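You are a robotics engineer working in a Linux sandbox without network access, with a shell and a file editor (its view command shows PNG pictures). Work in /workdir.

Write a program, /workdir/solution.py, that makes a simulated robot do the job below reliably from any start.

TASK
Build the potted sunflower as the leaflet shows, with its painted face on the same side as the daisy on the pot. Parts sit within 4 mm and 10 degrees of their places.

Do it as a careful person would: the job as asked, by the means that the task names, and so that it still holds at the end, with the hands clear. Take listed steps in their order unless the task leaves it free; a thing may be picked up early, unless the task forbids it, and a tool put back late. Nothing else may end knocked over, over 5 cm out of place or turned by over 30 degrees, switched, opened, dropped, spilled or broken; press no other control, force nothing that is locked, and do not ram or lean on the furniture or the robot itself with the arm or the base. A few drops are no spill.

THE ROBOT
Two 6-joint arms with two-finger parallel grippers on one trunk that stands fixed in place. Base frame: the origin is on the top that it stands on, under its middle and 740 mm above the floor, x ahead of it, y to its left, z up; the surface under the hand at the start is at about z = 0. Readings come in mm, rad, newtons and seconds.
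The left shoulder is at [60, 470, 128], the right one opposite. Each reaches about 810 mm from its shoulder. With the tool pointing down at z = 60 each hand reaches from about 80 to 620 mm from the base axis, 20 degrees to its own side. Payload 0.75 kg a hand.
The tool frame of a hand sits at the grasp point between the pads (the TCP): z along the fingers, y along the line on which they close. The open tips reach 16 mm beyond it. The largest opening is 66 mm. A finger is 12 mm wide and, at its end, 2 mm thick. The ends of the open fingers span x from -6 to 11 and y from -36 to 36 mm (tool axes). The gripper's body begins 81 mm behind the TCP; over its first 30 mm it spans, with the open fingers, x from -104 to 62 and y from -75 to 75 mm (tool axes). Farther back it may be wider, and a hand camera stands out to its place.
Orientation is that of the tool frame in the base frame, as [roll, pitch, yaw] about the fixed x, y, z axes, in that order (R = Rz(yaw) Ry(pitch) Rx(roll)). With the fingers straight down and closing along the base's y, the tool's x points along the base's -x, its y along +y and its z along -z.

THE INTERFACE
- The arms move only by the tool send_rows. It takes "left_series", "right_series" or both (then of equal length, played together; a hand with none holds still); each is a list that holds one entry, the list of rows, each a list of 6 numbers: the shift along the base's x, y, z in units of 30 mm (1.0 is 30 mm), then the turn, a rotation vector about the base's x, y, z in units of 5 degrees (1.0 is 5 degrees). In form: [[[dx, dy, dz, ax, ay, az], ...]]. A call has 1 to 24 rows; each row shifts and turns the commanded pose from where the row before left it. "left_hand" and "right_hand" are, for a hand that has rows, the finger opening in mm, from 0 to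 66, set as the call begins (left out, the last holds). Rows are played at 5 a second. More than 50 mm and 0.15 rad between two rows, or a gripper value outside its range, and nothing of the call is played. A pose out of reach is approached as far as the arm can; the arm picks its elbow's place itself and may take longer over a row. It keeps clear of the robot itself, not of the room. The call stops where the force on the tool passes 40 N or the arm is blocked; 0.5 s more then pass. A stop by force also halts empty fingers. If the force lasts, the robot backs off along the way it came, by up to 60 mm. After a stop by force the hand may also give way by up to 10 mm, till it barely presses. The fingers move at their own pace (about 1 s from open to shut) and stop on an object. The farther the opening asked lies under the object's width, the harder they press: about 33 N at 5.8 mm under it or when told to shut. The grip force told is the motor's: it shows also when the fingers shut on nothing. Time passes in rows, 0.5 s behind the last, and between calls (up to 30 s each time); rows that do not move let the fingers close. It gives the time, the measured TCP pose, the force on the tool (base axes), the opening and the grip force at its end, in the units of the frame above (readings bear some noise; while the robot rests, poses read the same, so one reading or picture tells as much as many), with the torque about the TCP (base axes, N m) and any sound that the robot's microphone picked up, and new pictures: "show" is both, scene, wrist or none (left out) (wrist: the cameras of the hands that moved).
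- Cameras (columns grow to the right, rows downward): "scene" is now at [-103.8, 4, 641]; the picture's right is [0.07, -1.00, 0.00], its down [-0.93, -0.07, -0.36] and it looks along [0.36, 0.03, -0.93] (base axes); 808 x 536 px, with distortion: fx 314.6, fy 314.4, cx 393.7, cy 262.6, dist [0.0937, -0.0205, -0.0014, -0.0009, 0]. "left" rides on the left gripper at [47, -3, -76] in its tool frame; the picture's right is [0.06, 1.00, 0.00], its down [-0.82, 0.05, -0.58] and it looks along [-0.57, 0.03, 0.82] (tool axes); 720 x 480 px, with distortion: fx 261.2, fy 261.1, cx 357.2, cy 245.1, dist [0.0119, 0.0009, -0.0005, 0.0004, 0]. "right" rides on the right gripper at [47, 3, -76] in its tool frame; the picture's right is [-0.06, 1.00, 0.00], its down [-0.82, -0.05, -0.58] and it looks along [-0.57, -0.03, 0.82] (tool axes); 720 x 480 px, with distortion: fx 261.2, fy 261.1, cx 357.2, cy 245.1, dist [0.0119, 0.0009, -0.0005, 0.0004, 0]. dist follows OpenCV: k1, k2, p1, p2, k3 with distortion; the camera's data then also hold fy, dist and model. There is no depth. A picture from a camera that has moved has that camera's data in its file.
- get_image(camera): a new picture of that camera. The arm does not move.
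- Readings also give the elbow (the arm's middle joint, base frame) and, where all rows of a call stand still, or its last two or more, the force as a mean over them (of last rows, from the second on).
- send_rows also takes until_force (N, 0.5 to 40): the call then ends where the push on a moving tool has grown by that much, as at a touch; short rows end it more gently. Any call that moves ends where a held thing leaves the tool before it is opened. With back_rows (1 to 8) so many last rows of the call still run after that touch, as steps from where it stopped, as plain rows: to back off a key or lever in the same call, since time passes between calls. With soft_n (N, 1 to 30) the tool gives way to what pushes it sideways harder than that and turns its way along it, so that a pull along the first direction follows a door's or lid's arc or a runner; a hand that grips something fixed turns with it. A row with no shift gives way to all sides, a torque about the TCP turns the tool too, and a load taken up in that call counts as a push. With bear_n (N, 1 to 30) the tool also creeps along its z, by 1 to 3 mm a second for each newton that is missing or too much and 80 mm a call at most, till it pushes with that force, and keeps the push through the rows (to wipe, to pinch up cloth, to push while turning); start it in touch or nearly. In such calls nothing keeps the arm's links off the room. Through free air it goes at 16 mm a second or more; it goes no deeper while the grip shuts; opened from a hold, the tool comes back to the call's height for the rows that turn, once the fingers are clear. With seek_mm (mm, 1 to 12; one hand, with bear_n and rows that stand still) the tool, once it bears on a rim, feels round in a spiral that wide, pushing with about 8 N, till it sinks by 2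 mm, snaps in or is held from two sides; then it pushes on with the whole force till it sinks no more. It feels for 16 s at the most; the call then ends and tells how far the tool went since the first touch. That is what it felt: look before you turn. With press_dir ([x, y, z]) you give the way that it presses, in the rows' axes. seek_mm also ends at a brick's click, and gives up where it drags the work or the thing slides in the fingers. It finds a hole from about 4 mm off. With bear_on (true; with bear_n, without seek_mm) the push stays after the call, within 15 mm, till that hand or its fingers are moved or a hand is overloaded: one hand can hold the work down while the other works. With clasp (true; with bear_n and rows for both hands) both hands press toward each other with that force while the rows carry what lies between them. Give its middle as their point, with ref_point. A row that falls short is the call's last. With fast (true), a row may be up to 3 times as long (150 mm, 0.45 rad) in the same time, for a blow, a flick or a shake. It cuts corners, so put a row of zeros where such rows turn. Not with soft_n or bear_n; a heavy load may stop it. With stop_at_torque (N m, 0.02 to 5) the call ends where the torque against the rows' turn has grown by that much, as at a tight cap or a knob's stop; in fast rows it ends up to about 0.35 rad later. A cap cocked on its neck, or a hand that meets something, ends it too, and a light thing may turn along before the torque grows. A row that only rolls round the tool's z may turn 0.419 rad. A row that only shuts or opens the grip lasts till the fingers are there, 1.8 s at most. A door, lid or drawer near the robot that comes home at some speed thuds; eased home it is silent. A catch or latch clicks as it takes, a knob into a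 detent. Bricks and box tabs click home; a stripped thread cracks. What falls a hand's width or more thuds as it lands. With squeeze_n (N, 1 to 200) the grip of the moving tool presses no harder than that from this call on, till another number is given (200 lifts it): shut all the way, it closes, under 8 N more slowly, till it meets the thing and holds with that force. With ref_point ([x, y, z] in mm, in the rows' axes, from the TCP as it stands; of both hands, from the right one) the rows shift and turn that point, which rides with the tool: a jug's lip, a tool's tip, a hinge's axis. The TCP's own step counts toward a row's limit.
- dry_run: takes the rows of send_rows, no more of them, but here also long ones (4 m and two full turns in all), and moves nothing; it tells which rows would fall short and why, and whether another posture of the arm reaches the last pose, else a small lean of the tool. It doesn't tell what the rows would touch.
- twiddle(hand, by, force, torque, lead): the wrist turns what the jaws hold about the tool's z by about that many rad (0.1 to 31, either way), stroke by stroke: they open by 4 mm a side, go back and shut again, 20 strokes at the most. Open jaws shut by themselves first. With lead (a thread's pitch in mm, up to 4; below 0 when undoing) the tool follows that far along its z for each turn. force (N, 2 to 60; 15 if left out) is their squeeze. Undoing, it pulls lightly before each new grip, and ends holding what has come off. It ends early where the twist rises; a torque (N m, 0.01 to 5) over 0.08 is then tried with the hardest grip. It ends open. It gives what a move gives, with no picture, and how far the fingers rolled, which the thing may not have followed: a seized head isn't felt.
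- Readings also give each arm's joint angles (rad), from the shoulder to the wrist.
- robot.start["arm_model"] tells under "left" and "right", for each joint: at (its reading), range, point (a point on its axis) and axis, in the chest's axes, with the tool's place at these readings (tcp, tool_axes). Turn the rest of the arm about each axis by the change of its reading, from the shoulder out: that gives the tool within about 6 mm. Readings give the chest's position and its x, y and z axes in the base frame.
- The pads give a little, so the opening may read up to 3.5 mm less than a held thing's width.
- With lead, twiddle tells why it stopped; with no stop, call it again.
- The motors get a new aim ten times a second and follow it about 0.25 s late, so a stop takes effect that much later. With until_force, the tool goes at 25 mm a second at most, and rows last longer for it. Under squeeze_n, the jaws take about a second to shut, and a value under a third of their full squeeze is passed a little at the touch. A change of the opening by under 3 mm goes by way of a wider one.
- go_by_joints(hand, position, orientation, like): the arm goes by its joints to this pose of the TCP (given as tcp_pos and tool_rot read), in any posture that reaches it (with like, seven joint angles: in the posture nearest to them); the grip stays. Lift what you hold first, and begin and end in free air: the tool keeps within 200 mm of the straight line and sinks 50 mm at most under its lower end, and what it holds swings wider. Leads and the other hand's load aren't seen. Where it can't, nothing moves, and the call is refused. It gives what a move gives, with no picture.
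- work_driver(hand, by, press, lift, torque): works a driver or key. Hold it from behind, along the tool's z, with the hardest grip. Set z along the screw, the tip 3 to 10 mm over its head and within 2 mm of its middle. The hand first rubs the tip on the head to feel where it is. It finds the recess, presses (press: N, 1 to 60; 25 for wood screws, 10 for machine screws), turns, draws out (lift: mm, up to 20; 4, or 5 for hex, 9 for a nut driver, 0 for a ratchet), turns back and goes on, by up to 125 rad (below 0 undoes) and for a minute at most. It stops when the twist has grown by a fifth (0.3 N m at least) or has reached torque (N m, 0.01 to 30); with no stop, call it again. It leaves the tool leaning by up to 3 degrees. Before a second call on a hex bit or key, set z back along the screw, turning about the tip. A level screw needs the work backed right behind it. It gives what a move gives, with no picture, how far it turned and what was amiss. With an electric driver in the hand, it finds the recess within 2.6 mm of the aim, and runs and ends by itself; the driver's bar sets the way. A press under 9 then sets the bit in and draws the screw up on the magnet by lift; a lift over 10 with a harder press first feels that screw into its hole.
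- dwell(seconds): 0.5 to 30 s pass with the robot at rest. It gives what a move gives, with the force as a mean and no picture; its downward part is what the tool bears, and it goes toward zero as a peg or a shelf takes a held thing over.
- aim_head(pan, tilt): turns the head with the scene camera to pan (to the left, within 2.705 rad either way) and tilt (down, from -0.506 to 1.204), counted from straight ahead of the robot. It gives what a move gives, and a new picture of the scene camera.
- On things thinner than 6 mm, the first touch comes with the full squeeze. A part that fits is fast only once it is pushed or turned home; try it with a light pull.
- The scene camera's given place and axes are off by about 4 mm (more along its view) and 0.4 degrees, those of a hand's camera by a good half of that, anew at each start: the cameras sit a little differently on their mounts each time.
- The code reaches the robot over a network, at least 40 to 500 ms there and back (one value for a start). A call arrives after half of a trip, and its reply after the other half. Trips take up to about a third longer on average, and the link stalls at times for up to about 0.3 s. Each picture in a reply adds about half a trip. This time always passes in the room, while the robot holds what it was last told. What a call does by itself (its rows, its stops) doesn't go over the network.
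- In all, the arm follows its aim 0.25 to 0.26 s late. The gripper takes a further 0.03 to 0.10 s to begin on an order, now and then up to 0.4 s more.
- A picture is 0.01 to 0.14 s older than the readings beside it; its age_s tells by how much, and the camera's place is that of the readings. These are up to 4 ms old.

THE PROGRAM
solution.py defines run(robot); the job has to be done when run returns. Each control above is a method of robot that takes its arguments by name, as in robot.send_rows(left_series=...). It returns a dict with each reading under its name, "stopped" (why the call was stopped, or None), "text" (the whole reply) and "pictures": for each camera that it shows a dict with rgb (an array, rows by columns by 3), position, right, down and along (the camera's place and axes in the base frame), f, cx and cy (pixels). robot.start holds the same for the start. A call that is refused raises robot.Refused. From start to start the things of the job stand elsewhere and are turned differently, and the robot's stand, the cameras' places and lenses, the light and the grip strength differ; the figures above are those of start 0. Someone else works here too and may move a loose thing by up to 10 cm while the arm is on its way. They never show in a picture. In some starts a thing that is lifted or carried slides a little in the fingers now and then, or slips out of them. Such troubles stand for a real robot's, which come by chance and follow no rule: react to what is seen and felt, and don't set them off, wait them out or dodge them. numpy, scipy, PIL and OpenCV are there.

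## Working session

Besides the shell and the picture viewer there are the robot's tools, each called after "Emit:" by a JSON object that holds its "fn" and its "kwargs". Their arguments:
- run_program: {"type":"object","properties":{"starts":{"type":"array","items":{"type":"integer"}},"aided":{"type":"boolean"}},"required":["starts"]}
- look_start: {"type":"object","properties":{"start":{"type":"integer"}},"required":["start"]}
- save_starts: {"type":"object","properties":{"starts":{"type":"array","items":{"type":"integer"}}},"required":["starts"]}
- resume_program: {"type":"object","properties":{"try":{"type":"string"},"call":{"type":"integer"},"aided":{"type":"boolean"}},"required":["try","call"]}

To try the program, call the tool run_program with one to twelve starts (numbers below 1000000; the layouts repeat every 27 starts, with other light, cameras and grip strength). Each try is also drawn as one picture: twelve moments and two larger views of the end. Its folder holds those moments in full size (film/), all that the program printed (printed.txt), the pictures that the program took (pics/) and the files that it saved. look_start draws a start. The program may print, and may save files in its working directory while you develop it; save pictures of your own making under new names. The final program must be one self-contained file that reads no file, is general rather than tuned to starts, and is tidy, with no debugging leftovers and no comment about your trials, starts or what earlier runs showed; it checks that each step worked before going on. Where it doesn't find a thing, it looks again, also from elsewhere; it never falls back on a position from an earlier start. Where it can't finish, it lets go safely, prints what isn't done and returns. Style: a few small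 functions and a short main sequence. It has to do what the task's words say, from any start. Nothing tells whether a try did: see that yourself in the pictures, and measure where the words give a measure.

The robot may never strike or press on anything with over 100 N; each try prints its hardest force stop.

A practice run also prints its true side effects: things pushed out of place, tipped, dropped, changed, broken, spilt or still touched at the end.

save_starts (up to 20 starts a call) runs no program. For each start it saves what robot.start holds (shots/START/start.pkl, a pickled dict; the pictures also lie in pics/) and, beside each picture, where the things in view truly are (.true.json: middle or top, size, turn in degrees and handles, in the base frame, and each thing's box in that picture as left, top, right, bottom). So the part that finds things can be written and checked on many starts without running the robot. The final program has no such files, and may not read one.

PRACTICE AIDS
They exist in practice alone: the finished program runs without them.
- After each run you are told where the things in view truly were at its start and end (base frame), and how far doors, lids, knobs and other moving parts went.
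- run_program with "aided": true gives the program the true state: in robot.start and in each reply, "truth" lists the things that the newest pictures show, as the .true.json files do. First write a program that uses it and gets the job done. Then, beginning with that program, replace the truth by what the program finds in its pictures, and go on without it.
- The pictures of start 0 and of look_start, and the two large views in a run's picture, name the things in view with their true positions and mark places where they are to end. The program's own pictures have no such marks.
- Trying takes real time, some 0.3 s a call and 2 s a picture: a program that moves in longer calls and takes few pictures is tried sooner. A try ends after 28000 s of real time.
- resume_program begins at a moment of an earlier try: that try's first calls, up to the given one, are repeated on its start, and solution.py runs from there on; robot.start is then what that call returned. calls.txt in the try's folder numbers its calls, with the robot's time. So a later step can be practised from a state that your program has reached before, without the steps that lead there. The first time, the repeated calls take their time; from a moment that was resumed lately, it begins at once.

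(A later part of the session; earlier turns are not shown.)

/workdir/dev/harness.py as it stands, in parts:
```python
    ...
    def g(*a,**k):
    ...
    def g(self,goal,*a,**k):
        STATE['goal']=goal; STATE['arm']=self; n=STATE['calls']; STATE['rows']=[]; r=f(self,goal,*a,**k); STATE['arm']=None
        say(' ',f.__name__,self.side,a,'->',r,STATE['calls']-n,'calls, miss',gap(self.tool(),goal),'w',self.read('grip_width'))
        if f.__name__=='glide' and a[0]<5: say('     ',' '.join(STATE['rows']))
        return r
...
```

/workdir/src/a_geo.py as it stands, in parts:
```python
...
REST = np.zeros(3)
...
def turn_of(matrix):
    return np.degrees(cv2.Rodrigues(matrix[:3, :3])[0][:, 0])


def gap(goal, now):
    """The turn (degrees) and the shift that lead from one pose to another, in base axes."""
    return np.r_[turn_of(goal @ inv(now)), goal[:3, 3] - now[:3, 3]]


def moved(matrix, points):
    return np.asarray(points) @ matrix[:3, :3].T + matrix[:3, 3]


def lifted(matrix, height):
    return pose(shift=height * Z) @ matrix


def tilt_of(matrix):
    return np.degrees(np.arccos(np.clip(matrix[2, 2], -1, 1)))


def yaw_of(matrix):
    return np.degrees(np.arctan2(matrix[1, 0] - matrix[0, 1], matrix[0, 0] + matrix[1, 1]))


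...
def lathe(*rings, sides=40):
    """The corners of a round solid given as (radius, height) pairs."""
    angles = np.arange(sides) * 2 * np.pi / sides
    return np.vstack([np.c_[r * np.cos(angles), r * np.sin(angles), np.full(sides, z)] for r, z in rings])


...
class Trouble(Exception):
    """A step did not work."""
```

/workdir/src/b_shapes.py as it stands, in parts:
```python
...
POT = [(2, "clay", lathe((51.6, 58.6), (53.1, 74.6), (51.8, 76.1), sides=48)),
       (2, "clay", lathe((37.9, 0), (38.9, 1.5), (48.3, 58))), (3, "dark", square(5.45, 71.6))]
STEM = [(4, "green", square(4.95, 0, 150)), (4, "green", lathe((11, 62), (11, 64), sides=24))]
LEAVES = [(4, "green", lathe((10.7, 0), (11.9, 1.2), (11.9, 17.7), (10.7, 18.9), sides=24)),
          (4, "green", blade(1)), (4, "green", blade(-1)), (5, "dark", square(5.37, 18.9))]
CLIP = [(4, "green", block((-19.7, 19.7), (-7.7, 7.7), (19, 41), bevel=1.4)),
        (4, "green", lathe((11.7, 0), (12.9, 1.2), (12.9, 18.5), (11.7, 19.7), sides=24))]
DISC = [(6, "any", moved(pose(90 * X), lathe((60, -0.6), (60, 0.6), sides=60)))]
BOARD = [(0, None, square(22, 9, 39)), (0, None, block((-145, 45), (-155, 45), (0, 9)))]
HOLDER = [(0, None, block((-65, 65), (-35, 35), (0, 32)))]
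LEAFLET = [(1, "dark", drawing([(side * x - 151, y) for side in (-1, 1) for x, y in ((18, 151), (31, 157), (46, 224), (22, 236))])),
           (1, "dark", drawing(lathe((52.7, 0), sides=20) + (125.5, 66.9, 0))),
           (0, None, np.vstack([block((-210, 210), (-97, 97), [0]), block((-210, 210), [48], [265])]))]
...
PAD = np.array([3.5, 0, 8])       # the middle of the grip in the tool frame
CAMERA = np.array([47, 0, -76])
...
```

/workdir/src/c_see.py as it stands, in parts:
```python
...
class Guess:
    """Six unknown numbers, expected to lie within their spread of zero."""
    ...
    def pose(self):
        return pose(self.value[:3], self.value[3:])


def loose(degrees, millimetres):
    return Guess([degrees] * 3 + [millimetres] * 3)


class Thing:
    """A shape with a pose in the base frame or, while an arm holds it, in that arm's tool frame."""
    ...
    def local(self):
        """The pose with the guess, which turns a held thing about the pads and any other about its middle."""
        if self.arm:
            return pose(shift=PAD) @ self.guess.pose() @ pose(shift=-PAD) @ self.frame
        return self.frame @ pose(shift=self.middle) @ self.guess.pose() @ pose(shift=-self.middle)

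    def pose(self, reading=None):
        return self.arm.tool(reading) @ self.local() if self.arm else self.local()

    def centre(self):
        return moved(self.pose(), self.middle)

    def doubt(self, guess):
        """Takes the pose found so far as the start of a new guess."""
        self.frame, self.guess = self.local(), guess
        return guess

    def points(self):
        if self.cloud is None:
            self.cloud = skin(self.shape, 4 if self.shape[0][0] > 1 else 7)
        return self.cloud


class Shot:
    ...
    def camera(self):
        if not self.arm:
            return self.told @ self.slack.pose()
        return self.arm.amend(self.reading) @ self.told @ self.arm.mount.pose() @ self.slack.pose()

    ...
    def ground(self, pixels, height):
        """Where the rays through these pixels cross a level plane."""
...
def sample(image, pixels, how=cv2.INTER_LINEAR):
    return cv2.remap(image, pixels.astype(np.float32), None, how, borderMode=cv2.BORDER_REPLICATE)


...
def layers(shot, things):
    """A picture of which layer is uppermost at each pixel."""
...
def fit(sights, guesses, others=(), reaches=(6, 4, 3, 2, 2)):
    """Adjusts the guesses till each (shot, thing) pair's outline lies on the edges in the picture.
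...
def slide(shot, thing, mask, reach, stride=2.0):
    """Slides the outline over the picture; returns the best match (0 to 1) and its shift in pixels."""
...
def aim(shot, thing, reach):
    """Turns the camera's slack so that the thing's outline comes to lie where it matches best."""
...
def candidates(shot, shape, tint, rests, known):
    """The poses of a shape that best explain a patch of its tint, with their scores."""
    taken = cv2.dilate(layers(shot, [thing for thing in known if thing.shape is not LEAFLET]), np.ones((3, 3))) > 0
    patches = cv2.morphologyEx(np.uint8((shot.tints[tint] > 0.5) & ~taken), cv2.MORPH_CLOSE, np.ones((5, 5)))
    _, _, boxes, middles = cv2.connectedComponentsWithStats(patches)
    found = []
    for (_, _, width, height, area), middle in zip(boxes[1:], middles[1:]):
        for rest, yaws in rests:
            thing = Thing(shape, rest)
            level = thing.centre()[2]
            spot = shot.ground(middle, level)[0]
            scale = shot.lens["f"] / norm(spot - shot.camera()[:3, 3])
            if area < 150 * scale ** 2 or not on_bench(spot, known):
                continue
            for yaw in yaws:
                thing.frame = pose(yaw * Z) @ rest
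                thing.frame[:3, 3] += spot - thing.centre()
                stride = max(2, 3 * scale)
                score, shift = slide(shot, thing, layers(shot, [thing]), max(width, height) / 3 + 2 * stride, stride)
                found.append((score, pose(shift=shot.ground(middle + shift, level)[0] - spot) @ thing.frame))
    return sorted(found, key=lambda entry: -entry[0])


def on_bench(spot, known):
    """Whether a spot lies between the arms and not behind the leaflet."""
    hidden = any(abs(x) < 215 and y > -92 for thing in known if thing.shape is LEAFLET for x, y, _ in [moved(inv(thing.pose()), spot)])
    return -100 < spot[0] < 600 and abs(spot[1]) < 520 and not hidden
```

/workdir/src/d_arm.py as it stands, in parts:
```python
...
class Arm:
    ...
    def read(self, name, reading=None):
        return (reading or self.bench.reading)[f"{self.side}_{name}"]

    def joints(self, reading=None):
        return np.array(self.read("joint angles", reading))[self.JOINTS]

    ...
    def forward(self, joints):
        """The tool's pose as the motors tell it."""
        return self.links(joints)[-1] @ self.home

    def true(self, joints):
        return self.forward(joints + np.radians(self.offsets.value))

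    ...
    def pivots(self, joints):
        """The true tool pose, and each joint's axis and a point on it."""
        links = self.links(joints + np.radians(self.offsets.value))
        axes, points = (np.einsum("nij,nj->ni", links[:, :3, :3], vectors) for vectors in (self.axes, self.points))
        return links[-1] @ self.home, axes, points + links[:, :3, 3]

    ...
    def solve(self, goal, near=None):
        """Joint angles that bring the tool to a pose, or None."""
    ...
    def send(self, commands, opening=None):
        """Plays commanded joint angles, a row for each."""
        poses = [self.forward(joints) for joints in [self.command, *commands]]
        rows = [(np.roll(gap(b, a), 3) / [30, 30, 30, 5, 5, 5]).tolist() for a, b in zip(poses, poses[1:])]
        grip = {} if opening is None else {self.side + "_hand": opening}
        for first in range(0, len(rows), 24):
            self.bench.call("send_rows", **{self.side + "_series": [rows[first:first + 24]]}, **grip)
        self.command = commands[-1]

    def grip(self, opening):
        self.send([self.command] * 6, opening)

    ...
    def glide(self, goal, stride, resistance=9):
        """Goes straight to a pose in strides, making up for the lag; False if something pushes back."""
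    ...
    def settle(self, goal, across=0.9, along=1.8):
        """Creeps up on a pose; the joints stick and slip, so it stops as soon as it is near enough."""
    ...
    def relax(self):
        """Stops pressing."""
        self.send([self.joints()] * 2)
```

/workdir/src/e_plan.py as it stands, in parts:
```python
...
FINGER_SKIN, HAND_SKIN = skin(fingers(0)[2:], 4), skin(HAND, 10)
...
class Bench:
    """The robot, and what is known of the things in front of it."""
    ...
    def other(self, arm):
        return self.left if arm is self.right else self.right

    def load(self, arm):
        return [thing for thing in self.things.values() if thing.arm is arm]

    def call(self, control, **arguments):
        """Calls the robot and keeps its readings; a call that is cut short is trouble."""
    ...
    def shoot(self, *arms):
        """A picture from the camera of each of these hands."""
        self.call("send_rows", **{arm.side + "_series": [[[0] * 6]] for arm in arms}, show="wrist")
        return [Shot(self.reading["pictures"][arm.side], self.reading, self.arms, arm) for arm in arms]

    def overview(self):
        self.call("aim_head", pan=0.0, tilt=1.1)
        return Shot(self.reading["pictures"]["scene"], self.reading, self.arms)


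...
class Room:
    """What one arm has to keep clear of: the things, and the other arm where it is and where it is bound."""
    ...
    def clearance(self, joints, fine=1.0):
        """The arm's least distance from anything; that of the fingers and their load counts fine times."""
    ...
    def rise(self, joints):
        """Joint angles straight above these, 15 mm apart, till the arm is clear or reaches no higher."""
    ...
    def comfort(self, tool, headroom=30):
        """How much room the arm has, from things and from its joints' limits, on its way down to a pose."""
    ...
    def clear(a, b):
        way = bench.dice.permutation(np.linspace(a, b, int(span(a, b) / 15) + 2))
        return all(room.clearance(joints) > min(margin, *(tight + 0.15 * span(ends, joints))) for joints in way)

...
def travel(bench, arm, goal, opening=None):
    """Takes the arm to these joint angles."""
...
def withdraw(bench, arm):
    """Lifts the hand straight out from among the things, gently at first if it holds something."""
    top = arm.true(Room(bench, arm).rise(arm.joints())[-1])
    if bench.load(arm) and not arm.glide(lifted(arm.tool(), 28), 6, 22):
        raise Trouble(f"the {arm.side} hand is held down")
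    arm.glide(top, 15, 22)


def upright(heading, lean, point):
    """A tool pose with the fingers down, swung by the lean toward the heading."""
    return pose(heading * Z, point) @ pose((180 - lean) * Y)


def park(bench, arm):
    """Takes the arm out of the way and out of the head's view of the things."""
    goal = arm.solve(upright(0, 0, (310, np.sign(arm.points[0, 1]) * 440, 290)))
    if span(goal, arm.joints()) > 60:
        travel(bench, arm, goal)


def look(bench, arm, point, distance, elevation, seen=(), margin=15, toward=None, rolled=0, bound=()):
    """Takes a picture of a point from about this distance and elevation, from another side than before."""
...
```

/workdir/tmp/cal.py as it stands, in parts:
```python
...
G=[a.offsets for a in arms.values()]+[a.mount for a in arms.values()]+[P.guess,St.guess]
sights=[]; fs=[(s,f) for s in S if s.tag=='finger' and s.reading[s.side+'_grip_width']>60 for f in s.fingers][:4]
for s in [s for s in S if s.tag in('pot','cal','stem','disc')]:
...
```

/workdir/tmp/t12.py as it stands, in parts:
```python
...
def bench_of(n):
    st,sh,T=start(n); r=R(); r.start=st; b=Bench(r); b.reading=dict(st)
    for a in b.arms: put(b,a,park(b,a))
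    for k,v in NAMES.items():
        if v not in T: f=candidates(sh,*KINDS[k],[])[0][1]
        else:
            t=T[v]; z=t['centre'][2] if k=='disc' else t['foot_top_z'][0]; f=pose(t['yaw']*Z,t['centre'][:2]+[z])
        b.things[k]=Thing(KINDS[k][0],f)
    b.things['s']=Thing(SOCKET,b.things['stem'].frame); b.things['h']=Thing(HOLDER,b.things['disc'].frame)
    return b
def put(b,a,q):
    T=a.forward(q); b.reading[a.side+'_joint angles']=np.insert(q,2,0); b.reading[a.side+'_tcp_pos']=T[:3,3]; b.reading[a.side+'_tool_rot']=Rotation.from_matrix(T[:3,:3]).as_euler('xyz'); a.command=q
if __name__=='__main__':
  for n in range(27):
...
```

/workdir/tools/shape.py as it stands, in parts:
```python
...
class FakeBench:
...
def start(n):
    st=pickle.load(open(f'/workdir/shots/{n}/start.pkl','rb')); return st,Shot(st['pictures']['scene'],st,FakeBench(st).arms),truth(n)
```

```bash
cd /workdir; cat > src/f_find.py <<'E'


# ---------------------------------------------------------------- finding the things

def resting(shape, turn, level=4):
    """The pose of a shape that is turned over like this and lies on a level."""
    frame = pose(turn)
    return lifted(frame, level - min(moved(frame, corners)[:, 2].min() for _, _, corners in shape))


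KINDS = {   # name: shape, tint of its patch, and the poses and yaws in which it may stand or lie
    "pot": (POT, "clay", [(pose(), [0])]),
    "leaflet": (LEAFLET, "clay", [(pose(), range(-126, -53, 3))]),
    "disc": (DISC, "yellow", [(pose(shift=70 * Z), range(-180, 0, 8))]),
    "leaves": (LEAVES, "green", [(resting(LEAVES, REST), range(0, 180, 10)), (resting(LEAVES, 90 * X), range(0, 360, 10))]),
    "stem": (STEM, "green", [(resting(STEM, REST, 11), [0, 30, 60]), (resting(STEM, 94 * X), range(0, 360, 8))]),
    "clip": (CLIP, "green", [(resting(CLIP, REST), range(0, 180, 20)), (resting(CLIP, 75 * X), range(0, 360, 20))]),
}


def share(counts):
    """What part of the outline in view lies on edges."""
    total, matched = np.sum(counts, axis=0)
    return matched / max(total, 30)


def match(bench, shots, spreads, starts=8):
    """Fits things, each within its spread, to pictures; starts afresh while the worst one fits poorly."""
    sights, best = [(shot, thing) for shot in shots for thing in spreads], (-1, [])
    guesses = [thing.doubt(Guess(spread)) for thing, spread in spreads.items()]
    unknowns = guesses + [shot.slack for shot in shots]
    for _ in range(starts):
        counts = fit(sights, guesses, bench.things.values(), reaches=(12, 8, 6, 4, 3, 2, 2))
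        shares = [share(counts[index::len(guesses)]) for index in range(len(guesses))]
        best = max(best, (min(shares), [guess.value.copy() for guess in unknowns]), key=lambda entry: entry[0])
        if min(shares) > 0.6:
            break
        guess = guesses[np.argmin(shares)]
        guess.value = bench.dice.normal(0, 1.5 * guess.spread)
    for guess, value in zip(unknowns, best[1]):
        guess.value = value * (best[0] > 0.45)
    return best[0]


def record(bench, name, thing):
    """Notes where a thing is, and with it the stand that it is still in."""
    bench.things[name], frame = thing, thing.pose()
    if name == "stem" and tilt_of(frame) < 10 and frame[2, 3] < 20:
        bench.things["board"] = Thing(BOARD, pose(((yaw_of(frame) + 45) % 90 - 45) * Z, frame[:3, 3] * [1, 1, 0]))
    if name == "disc" and abs(frame[2, 3] - 70) < 10:
        bench.things["holder"] = Thing(HOLDER, pose(yaw_of(frame) * Z, frame[:3, 3] * [1, 1, 0]))


def wide_views(bench):
    """Pictures of the bench: from the head first and, while more are asked for, from the free hands."""
    yield bench.overview()
    for x, y in ((150, -200), (150, 200), (150, 0), (0, -150), (0, 150), (330, -330), (330, 300)):
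        arm = bench.left if y > 0 else bench.right
        if not bench.load(arm):
            yield look(bench, arm, np.array([x, y, 0.0]), 380, 75, margin=35)
            park(bench, arm)


def survey(bench, names, wanted):
    """Finds these things roughly, and looks on from elsewhere till the wanted ones are among them."""
    missing = list(names)
    for shot in wide_views(bench):
        for name in list(missing):
            known = [thing for key, thing in bench.things.items() if key not in missing]
            found = candidates(shot, *KINDS[name], known)
            if found and found[0][0] > 0.42:
                record(bench, name, Thing(KINDS[name][0], found[0][1]))
                missing.remove(name)
        if not set(missing) & set(wanted):
            return
    raise Trouble(f"not to be seen: {', '.join(missing)}")


def calibrate(bench, arms):
    """Looks at the pot from all round, and fits its pose and these arms' errors to the pictures."""
    pot, sights, shots, errors = bench.things["pot"], [], [], []
    for arm in arms:
        own = []
        errors += [arm.offsets, arm.mount]
        for distance, elevation, rolled in ((260, 60, 0), (230, 40, 0), (210, 65, 70), (210, 30, -50),
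                                            (150, 80, 0), (200, 30, 50), (190, 60, -90), (200, 25, 150)):
            shot = look(bench, arm, pot.centre() - 20 * Z, distance, elevation, own[-2:], 35 - 5 * min(len(own), 3), rolled=rolled)
            if not own:
                sights.append((shot, shot.hands[bench.arms.index(arm)]))
                fit(sights[-1:], [arm.mount], reaches=(24, 16, 10, 6, 4, 2))
            if aim(shot, pot, 70) > 0.35:
                own.append(shot)
                sights.append((shot, pot))
                fit([sight for sight in sights if sight[0] in own], errors[-2:], bench.things.values(), reaches=(6, 3))
        if len(own) < 6:
            raise Trouble("the pot is not where it was seen")
        shots += own
        park(bench, arm)
    spread = [0.01, 0.01, 30, 8, 8, 0.01]
    fit(sights, [pot.doubt(Guess(spread))] + errors, bench.things.values(), reaches=(4, 3, 2))
    pot.doubt(Guess(spread))
    pot.frame = pot.frame @ pose(daisy_turn(bench, shots) * Z)
    counts = fit(sights, [pot.guess] + errors, bench.things.values(), reaches=(3, 2, 2, 2))
    if sum(share([count]) < 0.55 for count in counts) > len(arms):
        raise Trouble("the pictures of the pot do not agree")


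def daisy_turn(bench, shots):
    """By how many degrees the daisy lies off the pot's -y."""
    pot, turns = bench.things["pot"], np.arange(-180, 180, 2)
    outward = np.c_[np.sin(np.radians(turns)), -np.cos(np.radians(turns)), 0 * turns]
    wall = moved(pot.pose(), [outward * (38.7 + height / 6) + height * Z for height in range(20, 44, 2)])
    normals, white, weight = (outward - Z / 6) @ pot.pose()[:3, :3].T, 0, 0.3
    for shot in shots:
        rays, pixels = shot.camera()[:3, 3] - wall, shot.pixels(wall)
        facing = np.maximum((rays * normals).sum(2) / norm(rays, axis=2) - 0.2, 0)
        facing *= sample(layers(shot, bench.things.values()), pixels, cv2.INTER_NEAREST) == POT[0][0]
        white, weight = white + (facing * (1 - sample(shot.tints["clay"], pixels))).sum(0), weight + facing.sum(0)
    profile = gaussian_filter1d(white / weight, 5, mode="wrap")
    if profile.max() < 0.3:
        raise Trouble("the daisy is not to be seen")
    return turns[np.argmax(profile)]


def shows_face(shots, disc):
    """Whether the disc's -y side is the one with the yellow petals."""
    petals, votes = moved(disc.pose() @ pose(90 * X), lathe((30, 0), (36, 0), (42, 0))), 0
    for shot in shots:
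        eye = moved(inv(disc.pose()), shot.camera()[:3, 3])
        votes -= eye[1] / norm(eye) * (sample(shot.tints["yellow"], shot.pixels(petals)[None]).mean() - 0.4)
    return votes > 0


def locate(bench, name):
    """Finds a part's pose exactly, from a few pictures of the nearer hand's camera."""
    shape, tint, rests = KINDS[name]
    rough, shots, best = bench.things[name], [], (0.5, None)
    arm = bench.left if rough.centre()[1] > 0 else bench.right
    for elevation in (60, 40, 50):
        toward = yaw_of(rough.pose()) + 90 if name == "disc" else None
        shots.append(look(bench, arm, rough.centre(), 140 if name == "clip" else 180, elevation, shots, toward=toward))

    def starts():
        yield rough.pose()
        others = [thing for thing in bench.things.values() if thing is not rough]
        for shot in shots:
            yield from (frame for _, frame in candidates(shot, shape, tint, rests, others)[:3])

    for frame in starts():
        thing = Thing(shape, frame)
        guess = thing.doubt(Guess([15, 0.01 if name == "disc" else 15, 15, 10, 10, 10]))
        others = [other for other in bench.things.values() if other is not rough]
        counts = fit([(shot, thing) for shot in shots], [guess], others, reaches=(16, 12, 8, 6, 4, 3, 2, 2))
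        best = max(best, (share(counts), thing), key=lambda entry: entry[0])
        if best[0] > 0.65:
            break
    if not best[1]:
        raise Trouble(f"the {name} is not where it was seen")
    frame = best[1].pose()
    record(bench, name, Thing(shape, frame if name != "disc" or shows_face(shots, best[1]) else frame @ pose(180 * Z)))
E
cat > src/g_build.py <<'E'


# ---------------------------------------------------------------- building

Hold = collections.namedtuple("Hold", "point headings width back")
Step = collections.namedtuple("Step", "name base entry seat turns holds")
STEPS = [   # the part's height in its base's frame at entry and when seated, its symmetries, and how it may be gripped
    Step("stem", "pot", 72, 37, (0, 90, 180, 270), [Hold(105 * Z, (0, 90, 180, 270), 10, 0)]),
    Step("leaves", "stem", 150, 64, (0, 180), [Hold(11.5 * Z, (0, 180), 24, 0), Hold(11.5 * Z, (0, 180), 24, 4)]),
    Step("clip", "stem", 150, 134, (0, 180), [Hold(30 * Z, (0, 180), 15.5, 0), Hold(30 * Z, (90, 270), 39.4, 3)]),
    Step("disc", "clip", 101, 84, (0,), [Hold(REST, (0, 180), 1.2, 32)]),
]
IN_HAND = [1.5, 6, 4, 3, 0.6, 3]      # a held part slides and turns between the pads, but hardly any other way
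ON_PLANT = [1.5, 1.5, 1, 4, 4, 3]
HOVER = 25


def seat_of(bench, step):
    return bench.things[step.base].pose() @ pose(shift=step.seat * Z)


def is_seated(bench, step):
    seated = [inv(seat_of(bench, step) @ pose(turn * Z)) @ bench.things[step.name].pose() for turn in step.turns]
    return any(norm(miss[:3, 3]) < 3.2 and norm(turn_of(miss)) < 7 for miss in seated)


def choose_grasp(bench, step):
    """An arm, a hold and the tool's pose on the part that leave room where it lies and, if they can, where it goes."""
    thing, best = bench.things[step.name], (0, None)
    seat, headroom = seat_of(bench, step), step.entry - step.seat + HOVER + 5
    arms = sorted(bench.arms, key=lambda arm: norm(arm.points[0] - thing.centre()))
    for arm, hold in itertools.product(arms, step.holds):
        here, there = Room(bench, arm, hold.width + 16), Room(bench, arm, hold.width + 14, [thing])
        grasps = [upright(heading, lean, hold.point) @ pose(shift=-PAD - hold.back * Z)
                  for heading in hold.headings for lean in range(-90, 91, 10)]
        for grasp in sorted(grasps, key=lambda grasp: (thing.pose() @ grasp)[2, 2] + grasp[2, 2]):
            picking = here.comfort(thing.pose() @ grasp)
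            if picking < max(best[0], 4):
                continue
            placing, turn = max((there.comfort(seat @ pose(turn * Z) @ grasp, headroom), turn) for turn in step.turns)
            score = min(picking, placing) if placing > 4 else picking / 20
            best = max(best, (score, (arm, hold, grasp, turn)), key=lambda entry: entry[0] - 1.5 * (entry is not best and best[0] > 4))
            if best[0] > 13:
                break
        if best[0] > 8:
            break
    if not best[1]:
        raise Trouble(f"no grasp of the {step.name} leaves room")
    arm, hold, grasp, turn = best[1]
    bench.things[step.name] = Thing(thing.shape, thing.pose() @ pose(-turn * Z))
    return arm, hold, pose(turn * Z) @ grasp


def pick(bench, step):
    """Takes a part up, and checks that it is in the hand."""
    arm, hold, grasp = choose_grasp(bench, step)
    thing = bench.things[step.name]
    park(bench, bench.other(arm))
    above = Room(bench, arm, hold.width + 16).rise(arm.solve(thing.pose() @ grasp))[-1]
    travel(bench, arm, above, 66)
    arm.settle(arm.true(above), 2, 5)
    if match(bench, bench.shoot(arm), {thing: [1] * 6}, 1) < 0.35:
        raise Trouble(f"the {step.name} was moved")
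    tool = thing.pose() @ grasp
    arm.grip(hold.width + 16)
    if not arm.glide(lifted(tool, 2), 12):
        raise Trouble(f"the fingers met something above the {step.name}")
    arm.settle(tool)
    arm.grip(0)
    if not hold.width - 4.5 < arm.read("grip_width") < hold.width + 2:
        arm.grip(hold.width + 16)
        raise Trouble(f"the fingers missed the {step.name}")
    frame = inv(arm.tool()) @ thing.pose()
    bench.things[step.name] = Thing(thing.shape, pose(shift=-moved(frame, hold.point)[1] * Y) @ frame, arm)
    withdraw(bench, arm)


def let_go(bench, name):
    thing = bench.things[name]
    bench.things[name] = Thing(thing.shape, thing.pose())
    thing.arm.relax()
    thing.arm.grip(min(66, thing.arm.read("grip_width") + 16))
    withdraw(bench, thing.arm)


def set_down(bench, name):
    """Puts the held part on a free, plain spot of the bench: upright if the hand can, else tipped."""
    thing = bench.things[name]
    arm, shot = thing.arm, bench.overview()
    room, options = Room(bench, arm), []
    for _ in range(300):
        spot = np.r_[bench.dice.uniform((60, -330), (330, 330)), 0]
        tip = bench.dice.choice([0, 90]) if name in ("leaves", "clip") else 90
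        frame = pose(bench.dice.uniform(0, 360) * Z, spot) @ resting(thing.shape, tip * X, 20)
        patch = sample(shot.tints["dark"], shot.pixels(spot + lathe((10, 0), (20, 0), (30, 0)))[None])
        if np.ptp(patch) < 0.25:
            options.append((min(room.comfort(frame @ inv(thing.local())), 25) - tip / 6, frame @ inv(thing.local())))
    tool = max(options, key=lambda option: option[0], default=(0, arm.tool()))[1]
    travel(bench, arm, arm.solve(lifted(tool, 15)))
    arm.glide(lifted(tool, -30), 4, 5)
    let_go(bench, name)


def sight_in(bench, step, shots):
    """Fits a part and its base to these pictures, so that each is known relative to the other."""
    part, base = bench.things[step.name], bench.things[step.base]
    for shot in shots:
        shot.slack.spread = loose(0.4, 3).spread if shot.arm is not part.arm else shot.slack.spread
    spreads = {part: IN_HAND if part.arm else ON_PLANT, base: [0.3, 0.3, 1, 4, 4, 3] if step.base == "pot" else ON_PLANT}
    if match(bench, shots, spreads) < 0.45:
        raise Trouble(f"the {step.name} or the {step.base} is not where it should be")


def place(bench, step):
    """Brings the held part over its base, lines it up under the other hand's eye and pushes it home."""
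    held, base = bench.things[step.name], bench.things[step.base]
    arm, watcher = held.arm, bench.other(held.arm)

    def tool_at(height):
        return base.pose() @ pose(shift=height * Z) @ inv(held.local())

    if step.name != "disc":
        match(bench, bench.shoot(arm), {held: IN_HAND})
    way = [arm.solve(tool_at(height)) for height in (step.entry + HOVER, step.entry, step.seat)]
    if any(joints is None for joints in way):
        set_down(bench, step.name)
        raise Trouble(f"the {step.name} has to be gripped anew")
    park(bench, watcher)
    travel(bench, arm, way[0])
    arm.settle(tool_at(step.entry + HOVER - 5), 2, 4)
    mouth, shots = moved(base.pose(), (step.entry - 60 * (step.name == "disc")) * Z), []
    for _ in range(2):
        shots.append(look(bench, watcher, mouth, 150, 30 if step.base == "pot" else 10, shots, 12, bound=way))
    sight_in(bench, step, shots + bench.shoot(arm))
    for _ in range(3):
        arm.glide(tool_at(step.entry + 5), 8)
        arm.settle(tool_at(step.entry + 4), 0.7, 2)
        sight_in(bench, step, shots + bench.shoot(watcher, arm))
        arm.settle(tool_at(step.entry + 3), 0.45, 2)
        if arm.glide(tool_at(step.entry - 8), 2, 7) and gap(arm.tool(), tool_at(step.entry))[5] < -4:
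            break
    else:
        raise Trouble(f"the {step.name} does not go in")
    arm.glide(tool_at(step.seat + 3), 7, 10)
    arm.glide(tool_at(step.seat - 25), 3, 10)
    let_go(bench, step.name)
    sight_in(bench, step, bench.shoot(watcher, arm))


def recover(bench):
    """Forgets a part that has left the fingers, and gets both hands out from among the things."""
    for name, thing in bench.things.items():
        if thing.arm and thing.arm.read("grip_width") < 3 and name != "disc":
            bench.things[name] = Thing(thing.shape, thing.pose())
    for arm in bench.arms:
        if Room(bench, arm).clearance(arm.joints()) < 12:
            arm.relax()
            withdraw(bench, arm)


def persist(bench, job, *arguments):
    """Does a job, clearing up and trying again after any trouble."""
    for attempt in range(8):
        try:
            if attempt:
                recover(bench)
            return job(bench, *arguments)
        except Trouble as trouble:
            print(f"{trouble}; trying again")
    raise Trouble("too many tries have failed")


def prepare(bench):
    """Finds everything and calibrates both arms."""
    survey(bench, ["leaflet"], [])
    for arm in bench.arms:
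        park(bench, arm)
    survey(bench, list(KINDS), ["pot"])
    calibrate(bench, bench.arms)


def refresh(bench, wanted):
    """Looks over the bench again; if the pot has been moved, finds it and the plant on it anew."""
    for arm in bench.arms:
        park(bench, arm)
    pot = bench.things["pot"]
    loose_parts = [name for name in KINDS if name not in bench.built + ["leaflet"] and not (name in bench.things and bench.things[name].arm)]
    survey(bench, loose_parts, ["pot"] + wanted)
    if norm(bench.things["pot"].centre() - pot.centre()) < 12:
        bench.things["pot"] = pot
        return
    restack(bench)
    calibrate(bench, [arm for arm in bench.arms if not bench.load(arm)])
    restack(bench)


def restack(bench):
    for step in STEPS[:len(bench.built)]:
        bench.things[step.name] = Thing(KINDS[step.name][0], seat_of(bench, step))


def add(bench, step):
    """Gets one part onto the plant."""
    refresh(bench, [step.name])
    if not bench.things[step.name].arm:
        locate(bench, step.name)
        pick(bench, step)
    place(bench, step)
    if not is_seated(bench, step):
        raise Trouble(f"the {step.name} does not sit right")
    bench.built.append(step.name)


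def run(robot):
    bench = Bench(robot)
    try:
        persist(bench, prepare)
        for step in STEPS:
            persist(bench, add, step)
    except Trouble as trouble:
        print(f"{trouble}; not built: {', '.join(step.name for step in STEPS[len(bench.built):])}")
    for arm in bench.arms:
        park(bench, arm)
E
python - <<'E'
p='/workdir/src/c_see.py'; s=open(p).read()
old=s[s.index('    found = []\n    for (_, _, width'):s.index('    return sorted(found')]
new='''    found = []
    for rest, yaws in rests:
        if found and max(score for score, _ in found) > 0.8:
            break
        thing = Thing(shape, rest)
        level = thing.centre()[2]
        for (_, _, width, height, area), middle in zip(boxes[1:], middles[1:]):
            spot = shot.ground(middle, level)[0]
            scale = shot.lens["f"] / norm(spot - shot.camera()[:3, 3])
            if area < 150 * scale ** 2 or not on_bench(spot, known):
                continue
            for yaw in yaws:
                thing.frame = pose(yaw * Z) @ rest
                thing.frame[:3, 3] += spot - thing.centre()
                stride = max(2, 3 * scale)
                score, shift = slide(shot, thing, layers(shot, [thing]), max(width, height) / 3 + 2 * stride, stride)
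                found.append((score, pose(shift=shot.ground(middle + shift, level)[0] - spot) @ thing.frame))
'''
s=s.replace(old,new); open(p,'w').write(s)
E
cat tmp/t11.py
```

```text
exec(open('tools/shape.py').read())
import time
def rest(shape,turn,level=4):
    f=pose(turn); f[2,3]=level-min(moved(f,c)[:,2].min() for _,_,c in shape); return f
K={'daisy pot':(POT,'clay',[(pose(),[0])]),'sunflower leaflet':(LEAFLET,'clay',[(pose(),range(-120,-59,5))]),
 'sunflower disc':(DISC,'yellow',[(pose(shift=70*Z),range(0,180,10))]),
 'leaf pair':(LEAVES,'green',[(rest(LEAVES,REST),range(0,180,10))]),'square stem':(STEM,'green',[(rest(STEM,REST,11),[0,45])]),
 'disc clip':(CLIP,'green',[(rest(CLIP,REST),range(0,180,20)),(rest(CLIP,75*X),range(0,360,20))])}
for n in range(27):
    st,sh,T=start(n); known=[]; out=f'{n:2}'; t0=time.time()
    for name,(shape,tint,rests) in K.items():
        if name=='sunflower leaflet':
            if name in T: known.append(Thing(shape,pose(T[name]['yaw']*Z,T[name]['centre'][:2]+[0])))
            continue
        c=candidates(sh,shape,tint,rests,known)
        if not c: out+=f' | {name[-4:]} none'; continue
        th=Thing(shape,c[0][1]); e=norm(th.centre()[:2]-T[name]['centre'][:2]); far=[s for s,f in c if norm(f[:2,3]-c[0][1][:2,3])>40]
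        out+=f' | {name[-4:]} {c[0][0]:.2f}/{far[0] if far else 0:.2f} e{e:4.0f} y{(yaw_of(th.frame)-T[name]["yaw"]+90)%180-90:4.0f}'; known.append(th)
    print(out,f'{time.time()-t0:.1f}s')
```

```bash
cd /workdir; python - <<'E'
p='/workdir/src/g_build.py'; s=open(p).read()
old=s[s.index('def choose_grasp'):s.index('def pick')]
new='''def grasps(bench, step):
    """Yields ways to grip a part, the plainest first, each after a mark for the room that it leaves."""
    thing, seat = bench.things[step.name], seat_of(bench, step)
    arms = sorted(bench.arms, key=lambda arm: norm(arm.points[0] - thing.centre()))
    for arm, hold in itertools.product(arms, step.holds):
        here, there = Room(bench, arm, hold.width + SPARE), Room(bench, arm, hold.width + SPARE, [thing])
        tools = [upright(heading, lean, hold.point) @ pose(shift=-PAD - hold.back * Z)
                 for heading in hold.headings for lean in range(-90, 91, 10)]
        for tool in sorted(tools, key=lambda tool: (thing.pose() @ tool)[2, 2] + tool[2, 2]):
            picking = here.comfort(thing.pose() @ tool)
            for turn in step.turns * int(picking > 4):
                placing = there.comfort(seat @ pose(turn * Z) @ tool, step.entry - step.seat + HOVER + 5)
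                yield (min(picking, placing) // 4, picking // 4), arm, hold, tool, turn


def choose_grasp(bench, step):
    """The arm, hold and tool pose to take a part by; turns the part's frame to the way it is to be seated."""
    options = []
    for option in grasps(bench, step):
        options.append(option)
        if option[0][0] >= 3:
            break
    if not options:
        raise Trouble(f"no grasp of the {step.name} leaves room")
    _, arm, hold, tool, turn = max(options, key=lambda option: (max(option[0][0], 0), min(option[0][1], 3)))
    thing = bench.things[step.name]
    bench.things[step.name] = Thing(thing.shape, thing.pose() @ pose(-turn * Z))
    return arm, hold, pose(turn * Z) @ tool


'''
s=s.replace(old,new).replace('hold.width + 16','hold.width + SPARE').replace('"grip_width") + 16','"grip_width") + SPARE').replace('HOVER = 25\n','HOVER = 25                            # how high a part waits over its entry\nSPARE = 16                            # how much wider than a part the fingers open\n')
open(p,'w').write(s)
E
cat > tools/fake.py <<'E'
"""kinematic stand-in: checks planning on all layouts without vision"""
exec(open('/workdir/tools/shape.py').read())
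import time,traceback
NAMES={'pot':'daisy pot','stem':'square stem','leaves':'leaf pair','clip':'disc clip','disc':'sunflower disc','leaflet':'sunflower leaflet'}
real_candidates=candidates
def world(n):
    st,sh,T=start(n); W={}
    for k,v in NAMES.items():
        if v not in T or (k=='clip' and T[v]['tilt']>30): f=real_candidates(sh,*KINDS[k],[])[0][1]
        else:
            t=T[v]; z=t['centre'][2] if k=='disc' else t['foot_top_z'][0]; f=pose(t['yaw']*Z,t['centre'][:2]+[z])
            if k=='disc': f=f@pose(-3*X)
            if k=='leaves' and t['tilt']>10: f=f@pose(t['tilt']*X,3*Z)
        W[k]=f
    return st,W
class FakeRobot:
    class Refused(Exception): pass
    def __init__(r,st):
        r.start=r.now=dict(st); r.now['text']=''; r.now['stopped']=None; r.b=FakeBench(st); r.cmd={a.side:a.forward(a.joints()) for a in r.b.arms}; r.q={a.side:a.joints() for a in r.b.arms}
        r.t=0; r.calls=0; r.pics=0; r.worst=(99,''); r.bench=None
    def aim_head(r,**k): r.t+=1.2; r.calls+=1; r.pics+=1; return r.now
    def send_rows(r,show=None,**k):
        r.calls+=1; r.now=dict(r.now); n=0
        for a in r.b.arms:
            rows=k.get(a.side+'_series')
            if not rows: continue
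            r.pics+=bool(show); n=len(rows[0]); assert n<=24
            if a.side+'_hand' in k:
                w=k[a.side+'_hand']; r.now[a.side+'_grip_width']=w if w else r.hold.width-0.5
            for row in rows[0]:
                row=np.array(row)*[30,30,30,5,5,5]; assert norm(row[:3])<50 and norm(row[3:])<8.59,row
                c=pose(row[3:])@r.cmd[a.side]; c[:3,3]=r.cmd[a.side][:3,3]+row[:3]; r.cmd[a.side]=c; q=r.q[a.side]
                for _ in range(8): q=q+a.toward(c,q,a.forward(q))
                assert norm(gap(c,a.forward(q)))<1 and abs(q-r.q[a.side]).max()<.5,('jump',q,r.q[a.side])
                r.q[a.side]=q
            T=a.forward(q); r.now[a.side+'_joint angles']=np.insert(q,2,0); r.now[a.side+'_tcp_pos']=T[:3,3]; r.now[a.side+'_tool_rot']=Rotation.from_matrix(T[:3,:3]).as_euler('xyz')
            r.now[a.side+'_force']=np.zeros(3)
            for s in STEPS:
                th=r.bench.things.get(s.name)
                if th and th.arm and th.arm.side==a.side:
                    m=(inv(seat_of(r.bench,s))@T@th.local())[:3,3]
                    if norm(m[:2])<5 and m[2]<0.5 or moved(T@th.local(),th.points())[:,2].min()<0 and r.setting: r.now[a.side+'_force']=20*Z
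        r.t+=n*.2+.8; return r.now
class FakeShot:
    def __init__(s,bench,arm):
        s.arm=arm; s.cam=arm.tool()@pose(shift=CAMERA) if arm else pose(shift=(-104,4,641)); s.slack=loose(1,1); s.hands=[None,None]; s.tints={'dark':np.zeros((9,9),np.float32)}
    def camera(s): return s.cam
    def pixels(s,p): return p[...,:2]*0
def shoot(b,*arms):
    b.call("send_rows", **{arm.side + "_series": [[[0] * 6]] for arm in arms}, show="wrist"); return [FakeShot(b,a) for a in arms]
def overview(b): b.call('aim_head'); return FakeShot(b,None)
Bench.shoot=shoot; Bench.overview=overview
_init=Bench.__init__
def init(b,r): _init(b,r); r.bench=b
Bench.__init__=init
fit=lambda sights,*a,**k: np.array([[100,100]]*len(sights)); aim=lambda *a:1; daisy_turn=lambda *a:0; shows_face=lambda *a:True
def candidates(shot,shape,*a): return [(1,R.W[k]) for k,v in KINDS.items() if v[0] is shape]
LOG=[]
_cg=choose_grasp
def choose_grasp(b,s):
    t=time.process_time(); arm,hold,g=_cg(b,s); R.hold=hold; th=b.things[s.name]
    LOG.append(f"{s.name} {arm.side[0]}{s.holds.index(hold) if len(s.holds)==1 else [h is hold for h in s.holds].index(True)} {tilt_of(g@pose(180*X)):.0f} {Room(b,arm,hold.width+SPARE).comfort(th.pose()@g):.0f}/{Room(b,arm,hold.width+SPARE,[th]).comfort(seat_of(b,s)@g,s.entry-s.seat+30):.0f}")
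    return arm,hold,g
_lg=let_go
def let_go(b,name): _lg(b,name); R.W[name]=b.things[name].pose()
_sd=set_down
def set_down(b,name): R.setting=True; LOG.append('SETDOWN'); _sd(b,name); R.setting=False
def print_(*a): LOG.append('<'+' '.join(map(str,a))+'>')
def trial(n,change=None):
    global R,print
    st,W=world(n); R=FakeRobot(st); R.W=W; R.setting=False; LOG.clear(); t=time.process_time()
    if change: change(W)
    print=print_
    try: run(R)
    except Exception as e: LOG.append(traceback.format_exc()[-900:])
    del print
    print(f'{n:2} t{R.t:.0f} c{R.calls} p{R.pics} cpu{time.process_time()-t:.0f} |',' | '.join(LOG),flush=True)
if __name__=='__main__':
    for n in map(int,sys.argv[1:]): trial(n)
E
(python tools/fake.py $(seq 0 2 26) > tmp/f0.txt 2>&1 &  python tools/fake.py $(seq 1 2 26) > tmp/f1.txt 2>&1; wait); sort -n tmp/f0.txt tmp/f1.txt | cut -c1-500
```

```text
Still running in the background as job /tmp/bash_jobs.1000/44341e116f91 (pid 2682).
```

```bash
cd /workdir; cat tmp/f0.txt tmp/f1.txt | cut -c1-600; top -bn1 | head -12
```

```text
 0 t580 c299 p69 cpu158 | stem r0 0 14/19 | leaves r0 30 13/13 | clip r1 20 19/10 | disc r0 50 5/17
 2 t561 c290 p69 cpu133 | stem r0 0 20/32 | leaves r1 20 16/13 | clip r1 0 18/18 | disc l0 20 16/41
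 4 t577 c291 p69 cpu128 | stem r0 0 20/34 | leaves r1 20 13/13 | clip r1 0 20/18 | disc l0 40 16/10
 6 t553 c288 p69 cpu149 | stem r0 0 14/15 | leaves r1 10 18/10 | clip r1 10 20/14 | disc l0 10 16/7
 1 t722 c370 p91 cpu182 | stem r0 10 16/13 | leaves r1 20 17/13 | clip r0 40 10/18 | disc l0 10 16/-1 | SETDOWN | <the disc has to be gripped anew; trying again> | <no grasp of the disc leaves room; trying again> | <no grasp of the disc leaves room; trying again> | <no grasp of the disc leaves room; trying again> | <no grasp of the disc leaves room; trying again> | <no grasp of the disc leaves room; trying again> | <no grasp of the disc leaves room; trying again> | <no grasp of the disc leaves room; trying again> | <too many tries have failed; not built: disc>
 3 t685 c345 p90 cpu254 | stem r0 10 15/14 | <the left hand finds no place to look from; trying again> | leaves r0 30 13/13 | clip r1 40 20/22 | disc l0 20 16/-1 | SETDOWN | <the left arm finds no clear way; trying again> | SETDOWN | <the left arm finds no clear way; trying again> | SETDOWN | <the disc has to be gripped anew; trying again> | <no grasp of the disc leaves room; trying again> | <no grasp of the disc leaves room; trying again> | <no grasp of the disc leaves room; trying again> | <no grasp of the disc leaves room; trying again> | <no grasp of the disc leaves room; trying again> | <
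top - 18:02:50 up  2:09,  0 users,  load average: 2.01, 1.77, 1.01
Tasks: 77 total, 3 running, 74 sleep, 0 d-sleep, 0 stopped, 0 zombie
%Cpu(s): 97.8 us,  2.2 sy,  0.0 ni,  0.0 id,  0.0 wa,  0.0 hi,  0.0 si,  0.0 st 
MiB Mem :   3987.3 total,   3473.8 free,    478.2 used,    253.0 buff/cache     
MiB Swap:      0.0 total,      0.0 free,      0.0 used.   3509.1 avail Mem 

  PID USER      PR  NI    VIRT    RES    SHR S  %CPU  %MEM     TIME+ COMMAND
 2687 agent     20   0  416924 114616  49152 R  95.2   2.8   9:34.55 python3.13
 2690 agent     20   0  421328 119104  49468 R  95.2   2.9   9:30.63 python3.13
    1 root      10 -10   67708  13244   9904 S   0.0   0.3   0:27.46 process_a+
    2 root      20   0       0      0      0 S   0.0   0.0   0:00.00 kthreadd
    3 root      20   0       0      0      0 S   0.0   0.0   0:00.00 pool_work+
```

```bash
cd /workdir; kill -- -$(cat /tmp/bash_jobs.1000/44341e116f91/pid); cat > tmp/prof.py <<'E'
__name__='x'
exec(open('/workdir/tools/fake.py').read())
import cProfile,pstats
cProfile.run('trial(0)','tmp/prof.out'); pstats.Stats('tmp/prof.out').sort_stats('cumtime').print_stats(28)
b=R.bench; r=Room(b,b.left); print(len(r.hand),r.tree.n,len(HAND_SKIN),len(FINGER_SKIN),{k:len(t.points()) for k,t in b.things.items()})
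a=b.left; print(norm(np.diff(a.points,axis=0),axis=1), norm(a.home[:3,3]-a.points[4]))
t,ax,p=a.pivots(np.array([0,0,0,0,0,0.])); print(t,ax,p)
a=b.right; t,ax,p=a.pivots(np.array([0,0,0,0,0,0.])); print(t,ax,p)
E
python tmp/prof.py | cut -c1-170
```

```text
 0 t580 c299 p69 cpu176 | stem r0 0 14/19 | leaves r0 30 13/13 | clip r1 20 19/10 | disc r0 50 5/17
Mon Dec 21 18:06:03 2026    tmp/prof.out

         13931079 function calls (13929338 primitive calls) in 178.389 seconds

   Ordered by: cumulative time
   List reduced from 344 to 28 due to restriction <28>

   ncalls  tottime  percall  cumtime  percall filename:lineno(function)
        1    0.000    0.000  178.389  178.389 {built-in method builtins.exec}
        1    0.000    0.000  178.389  178.389 <string>:1(<module>)
        1    0.001    0.001  178.389  178.389 <string>:69(trial)
        1    0.000    0.000  178.334  178.334 src:1098(run)
        5    0.000    0.000  174.755   34.951 src:1045(persist)
    14985  118.777    0.008  142.664    0.010 src:604(clearance)
       64    0.203    0.003  137.882    2.154 src:642(route)
        4    0.000    0.000  135.195   33.799 src:1086(add)
     2222    0.168    0.000  134.100    0.060 src:647(clear)
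     2222    0.022    0.000  133.616    0.060 {built-in method builtins.all}
    16426    0.586    0.000  133.601    0.008 src:649(<genexpr>)
       36    1.723    0.048  119.576    3.322 src:699(look)
        4    0.003    0.001   86.590   21.647 src:998(place)
       21    0.001    0.000   47.025    2.239 src:670(travel)
        1    0.000    0.000   39.559   39.559 src:1057(prepare)
        1    0.006    0.006   38.387   38.387 src:799(calibrate)
       22    0.001    0.000   29.545    1.343 src:692(park)
        4    0.000    0.000   19.917    4.979 src:1066(refresh)
    55169    7.060    0.000   18.726    0.000 src:434(links)
      210    0.032    0.000   17.974    0.086 src:487(send)
      299    0.005    0.000   17.731    0.059 src:559(call)
      293    0.268    0.001   17.726    0.060 <string>:22(send_rows)
        4    0.001    0.000   17.493    4.373 src:938(pick)
    19921    0.969    0.000   17.074    0.001 src:465(toward)
       57    0.012    0.000   15.857    0.278 src:499(follow)
    35023    1.093    0.000   14.975    0.000 src:459(pivots)
   419311    3.492    0.000   12.971    0.000 src:22(pose)
        4    0.004    0.001   11.193    2.798 src:854(locate)


2696 29155 1096 800 {'robot': 9443, 'leaflet': 8309, 'pot': 3420, 'disc': 765, 'holder': 642, 'leaves': 459, 'stem': 343, 'board': 1769, 'clip': 373}
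[ 48.   305.91 199.96 100.01 104.73] 199.7557758864559
[[  1.     0.    -0.   119.46]
 [ -0.     1.    -0.   470.02]
 [  0.     0.     1.   927.79]
 [  0.     0.     0.     1.  ]] [[ 0.  0. -1.]
 [ 0.  1.  0.]
 [ 0.  1.  0.]
 [ 0. -0. -1.]
 [ 0.  1. -0.]
 [-0. -0. -1.]] [[ 60.   470.    80.  ]
 [ 60.   470.   128.  ]
 [119.52 469.96 428.07]
 [119.55 470.07 628.03]
 [119.52 470.05 728.04]
 [119.51 470.05 832.77]]
[[   1.     -0.     -0.    119.54]
 [   0.      1.      0.   -469.93]
 [   0.     -0.      1.    927.73]
 [   0.      0.      0.      1.  ]] [[ 0.  0.  1.]
 [ 0.  1.  0.]
 [ 0.  1.  0.]
 [-0.  0.  1.]
 [ 0.  1. -0.]
 [-0. -0.  1.]] [[  60.   -470.     80.  ]
 [  60.   -470.    128.  ]
 [ 119.59 -470.02  428.04]
 [ 119.61 -470.01  628.  ]
 [ 119.61 -469.96  727.99]
 [ 119.59 -470.02  832.72]]
```

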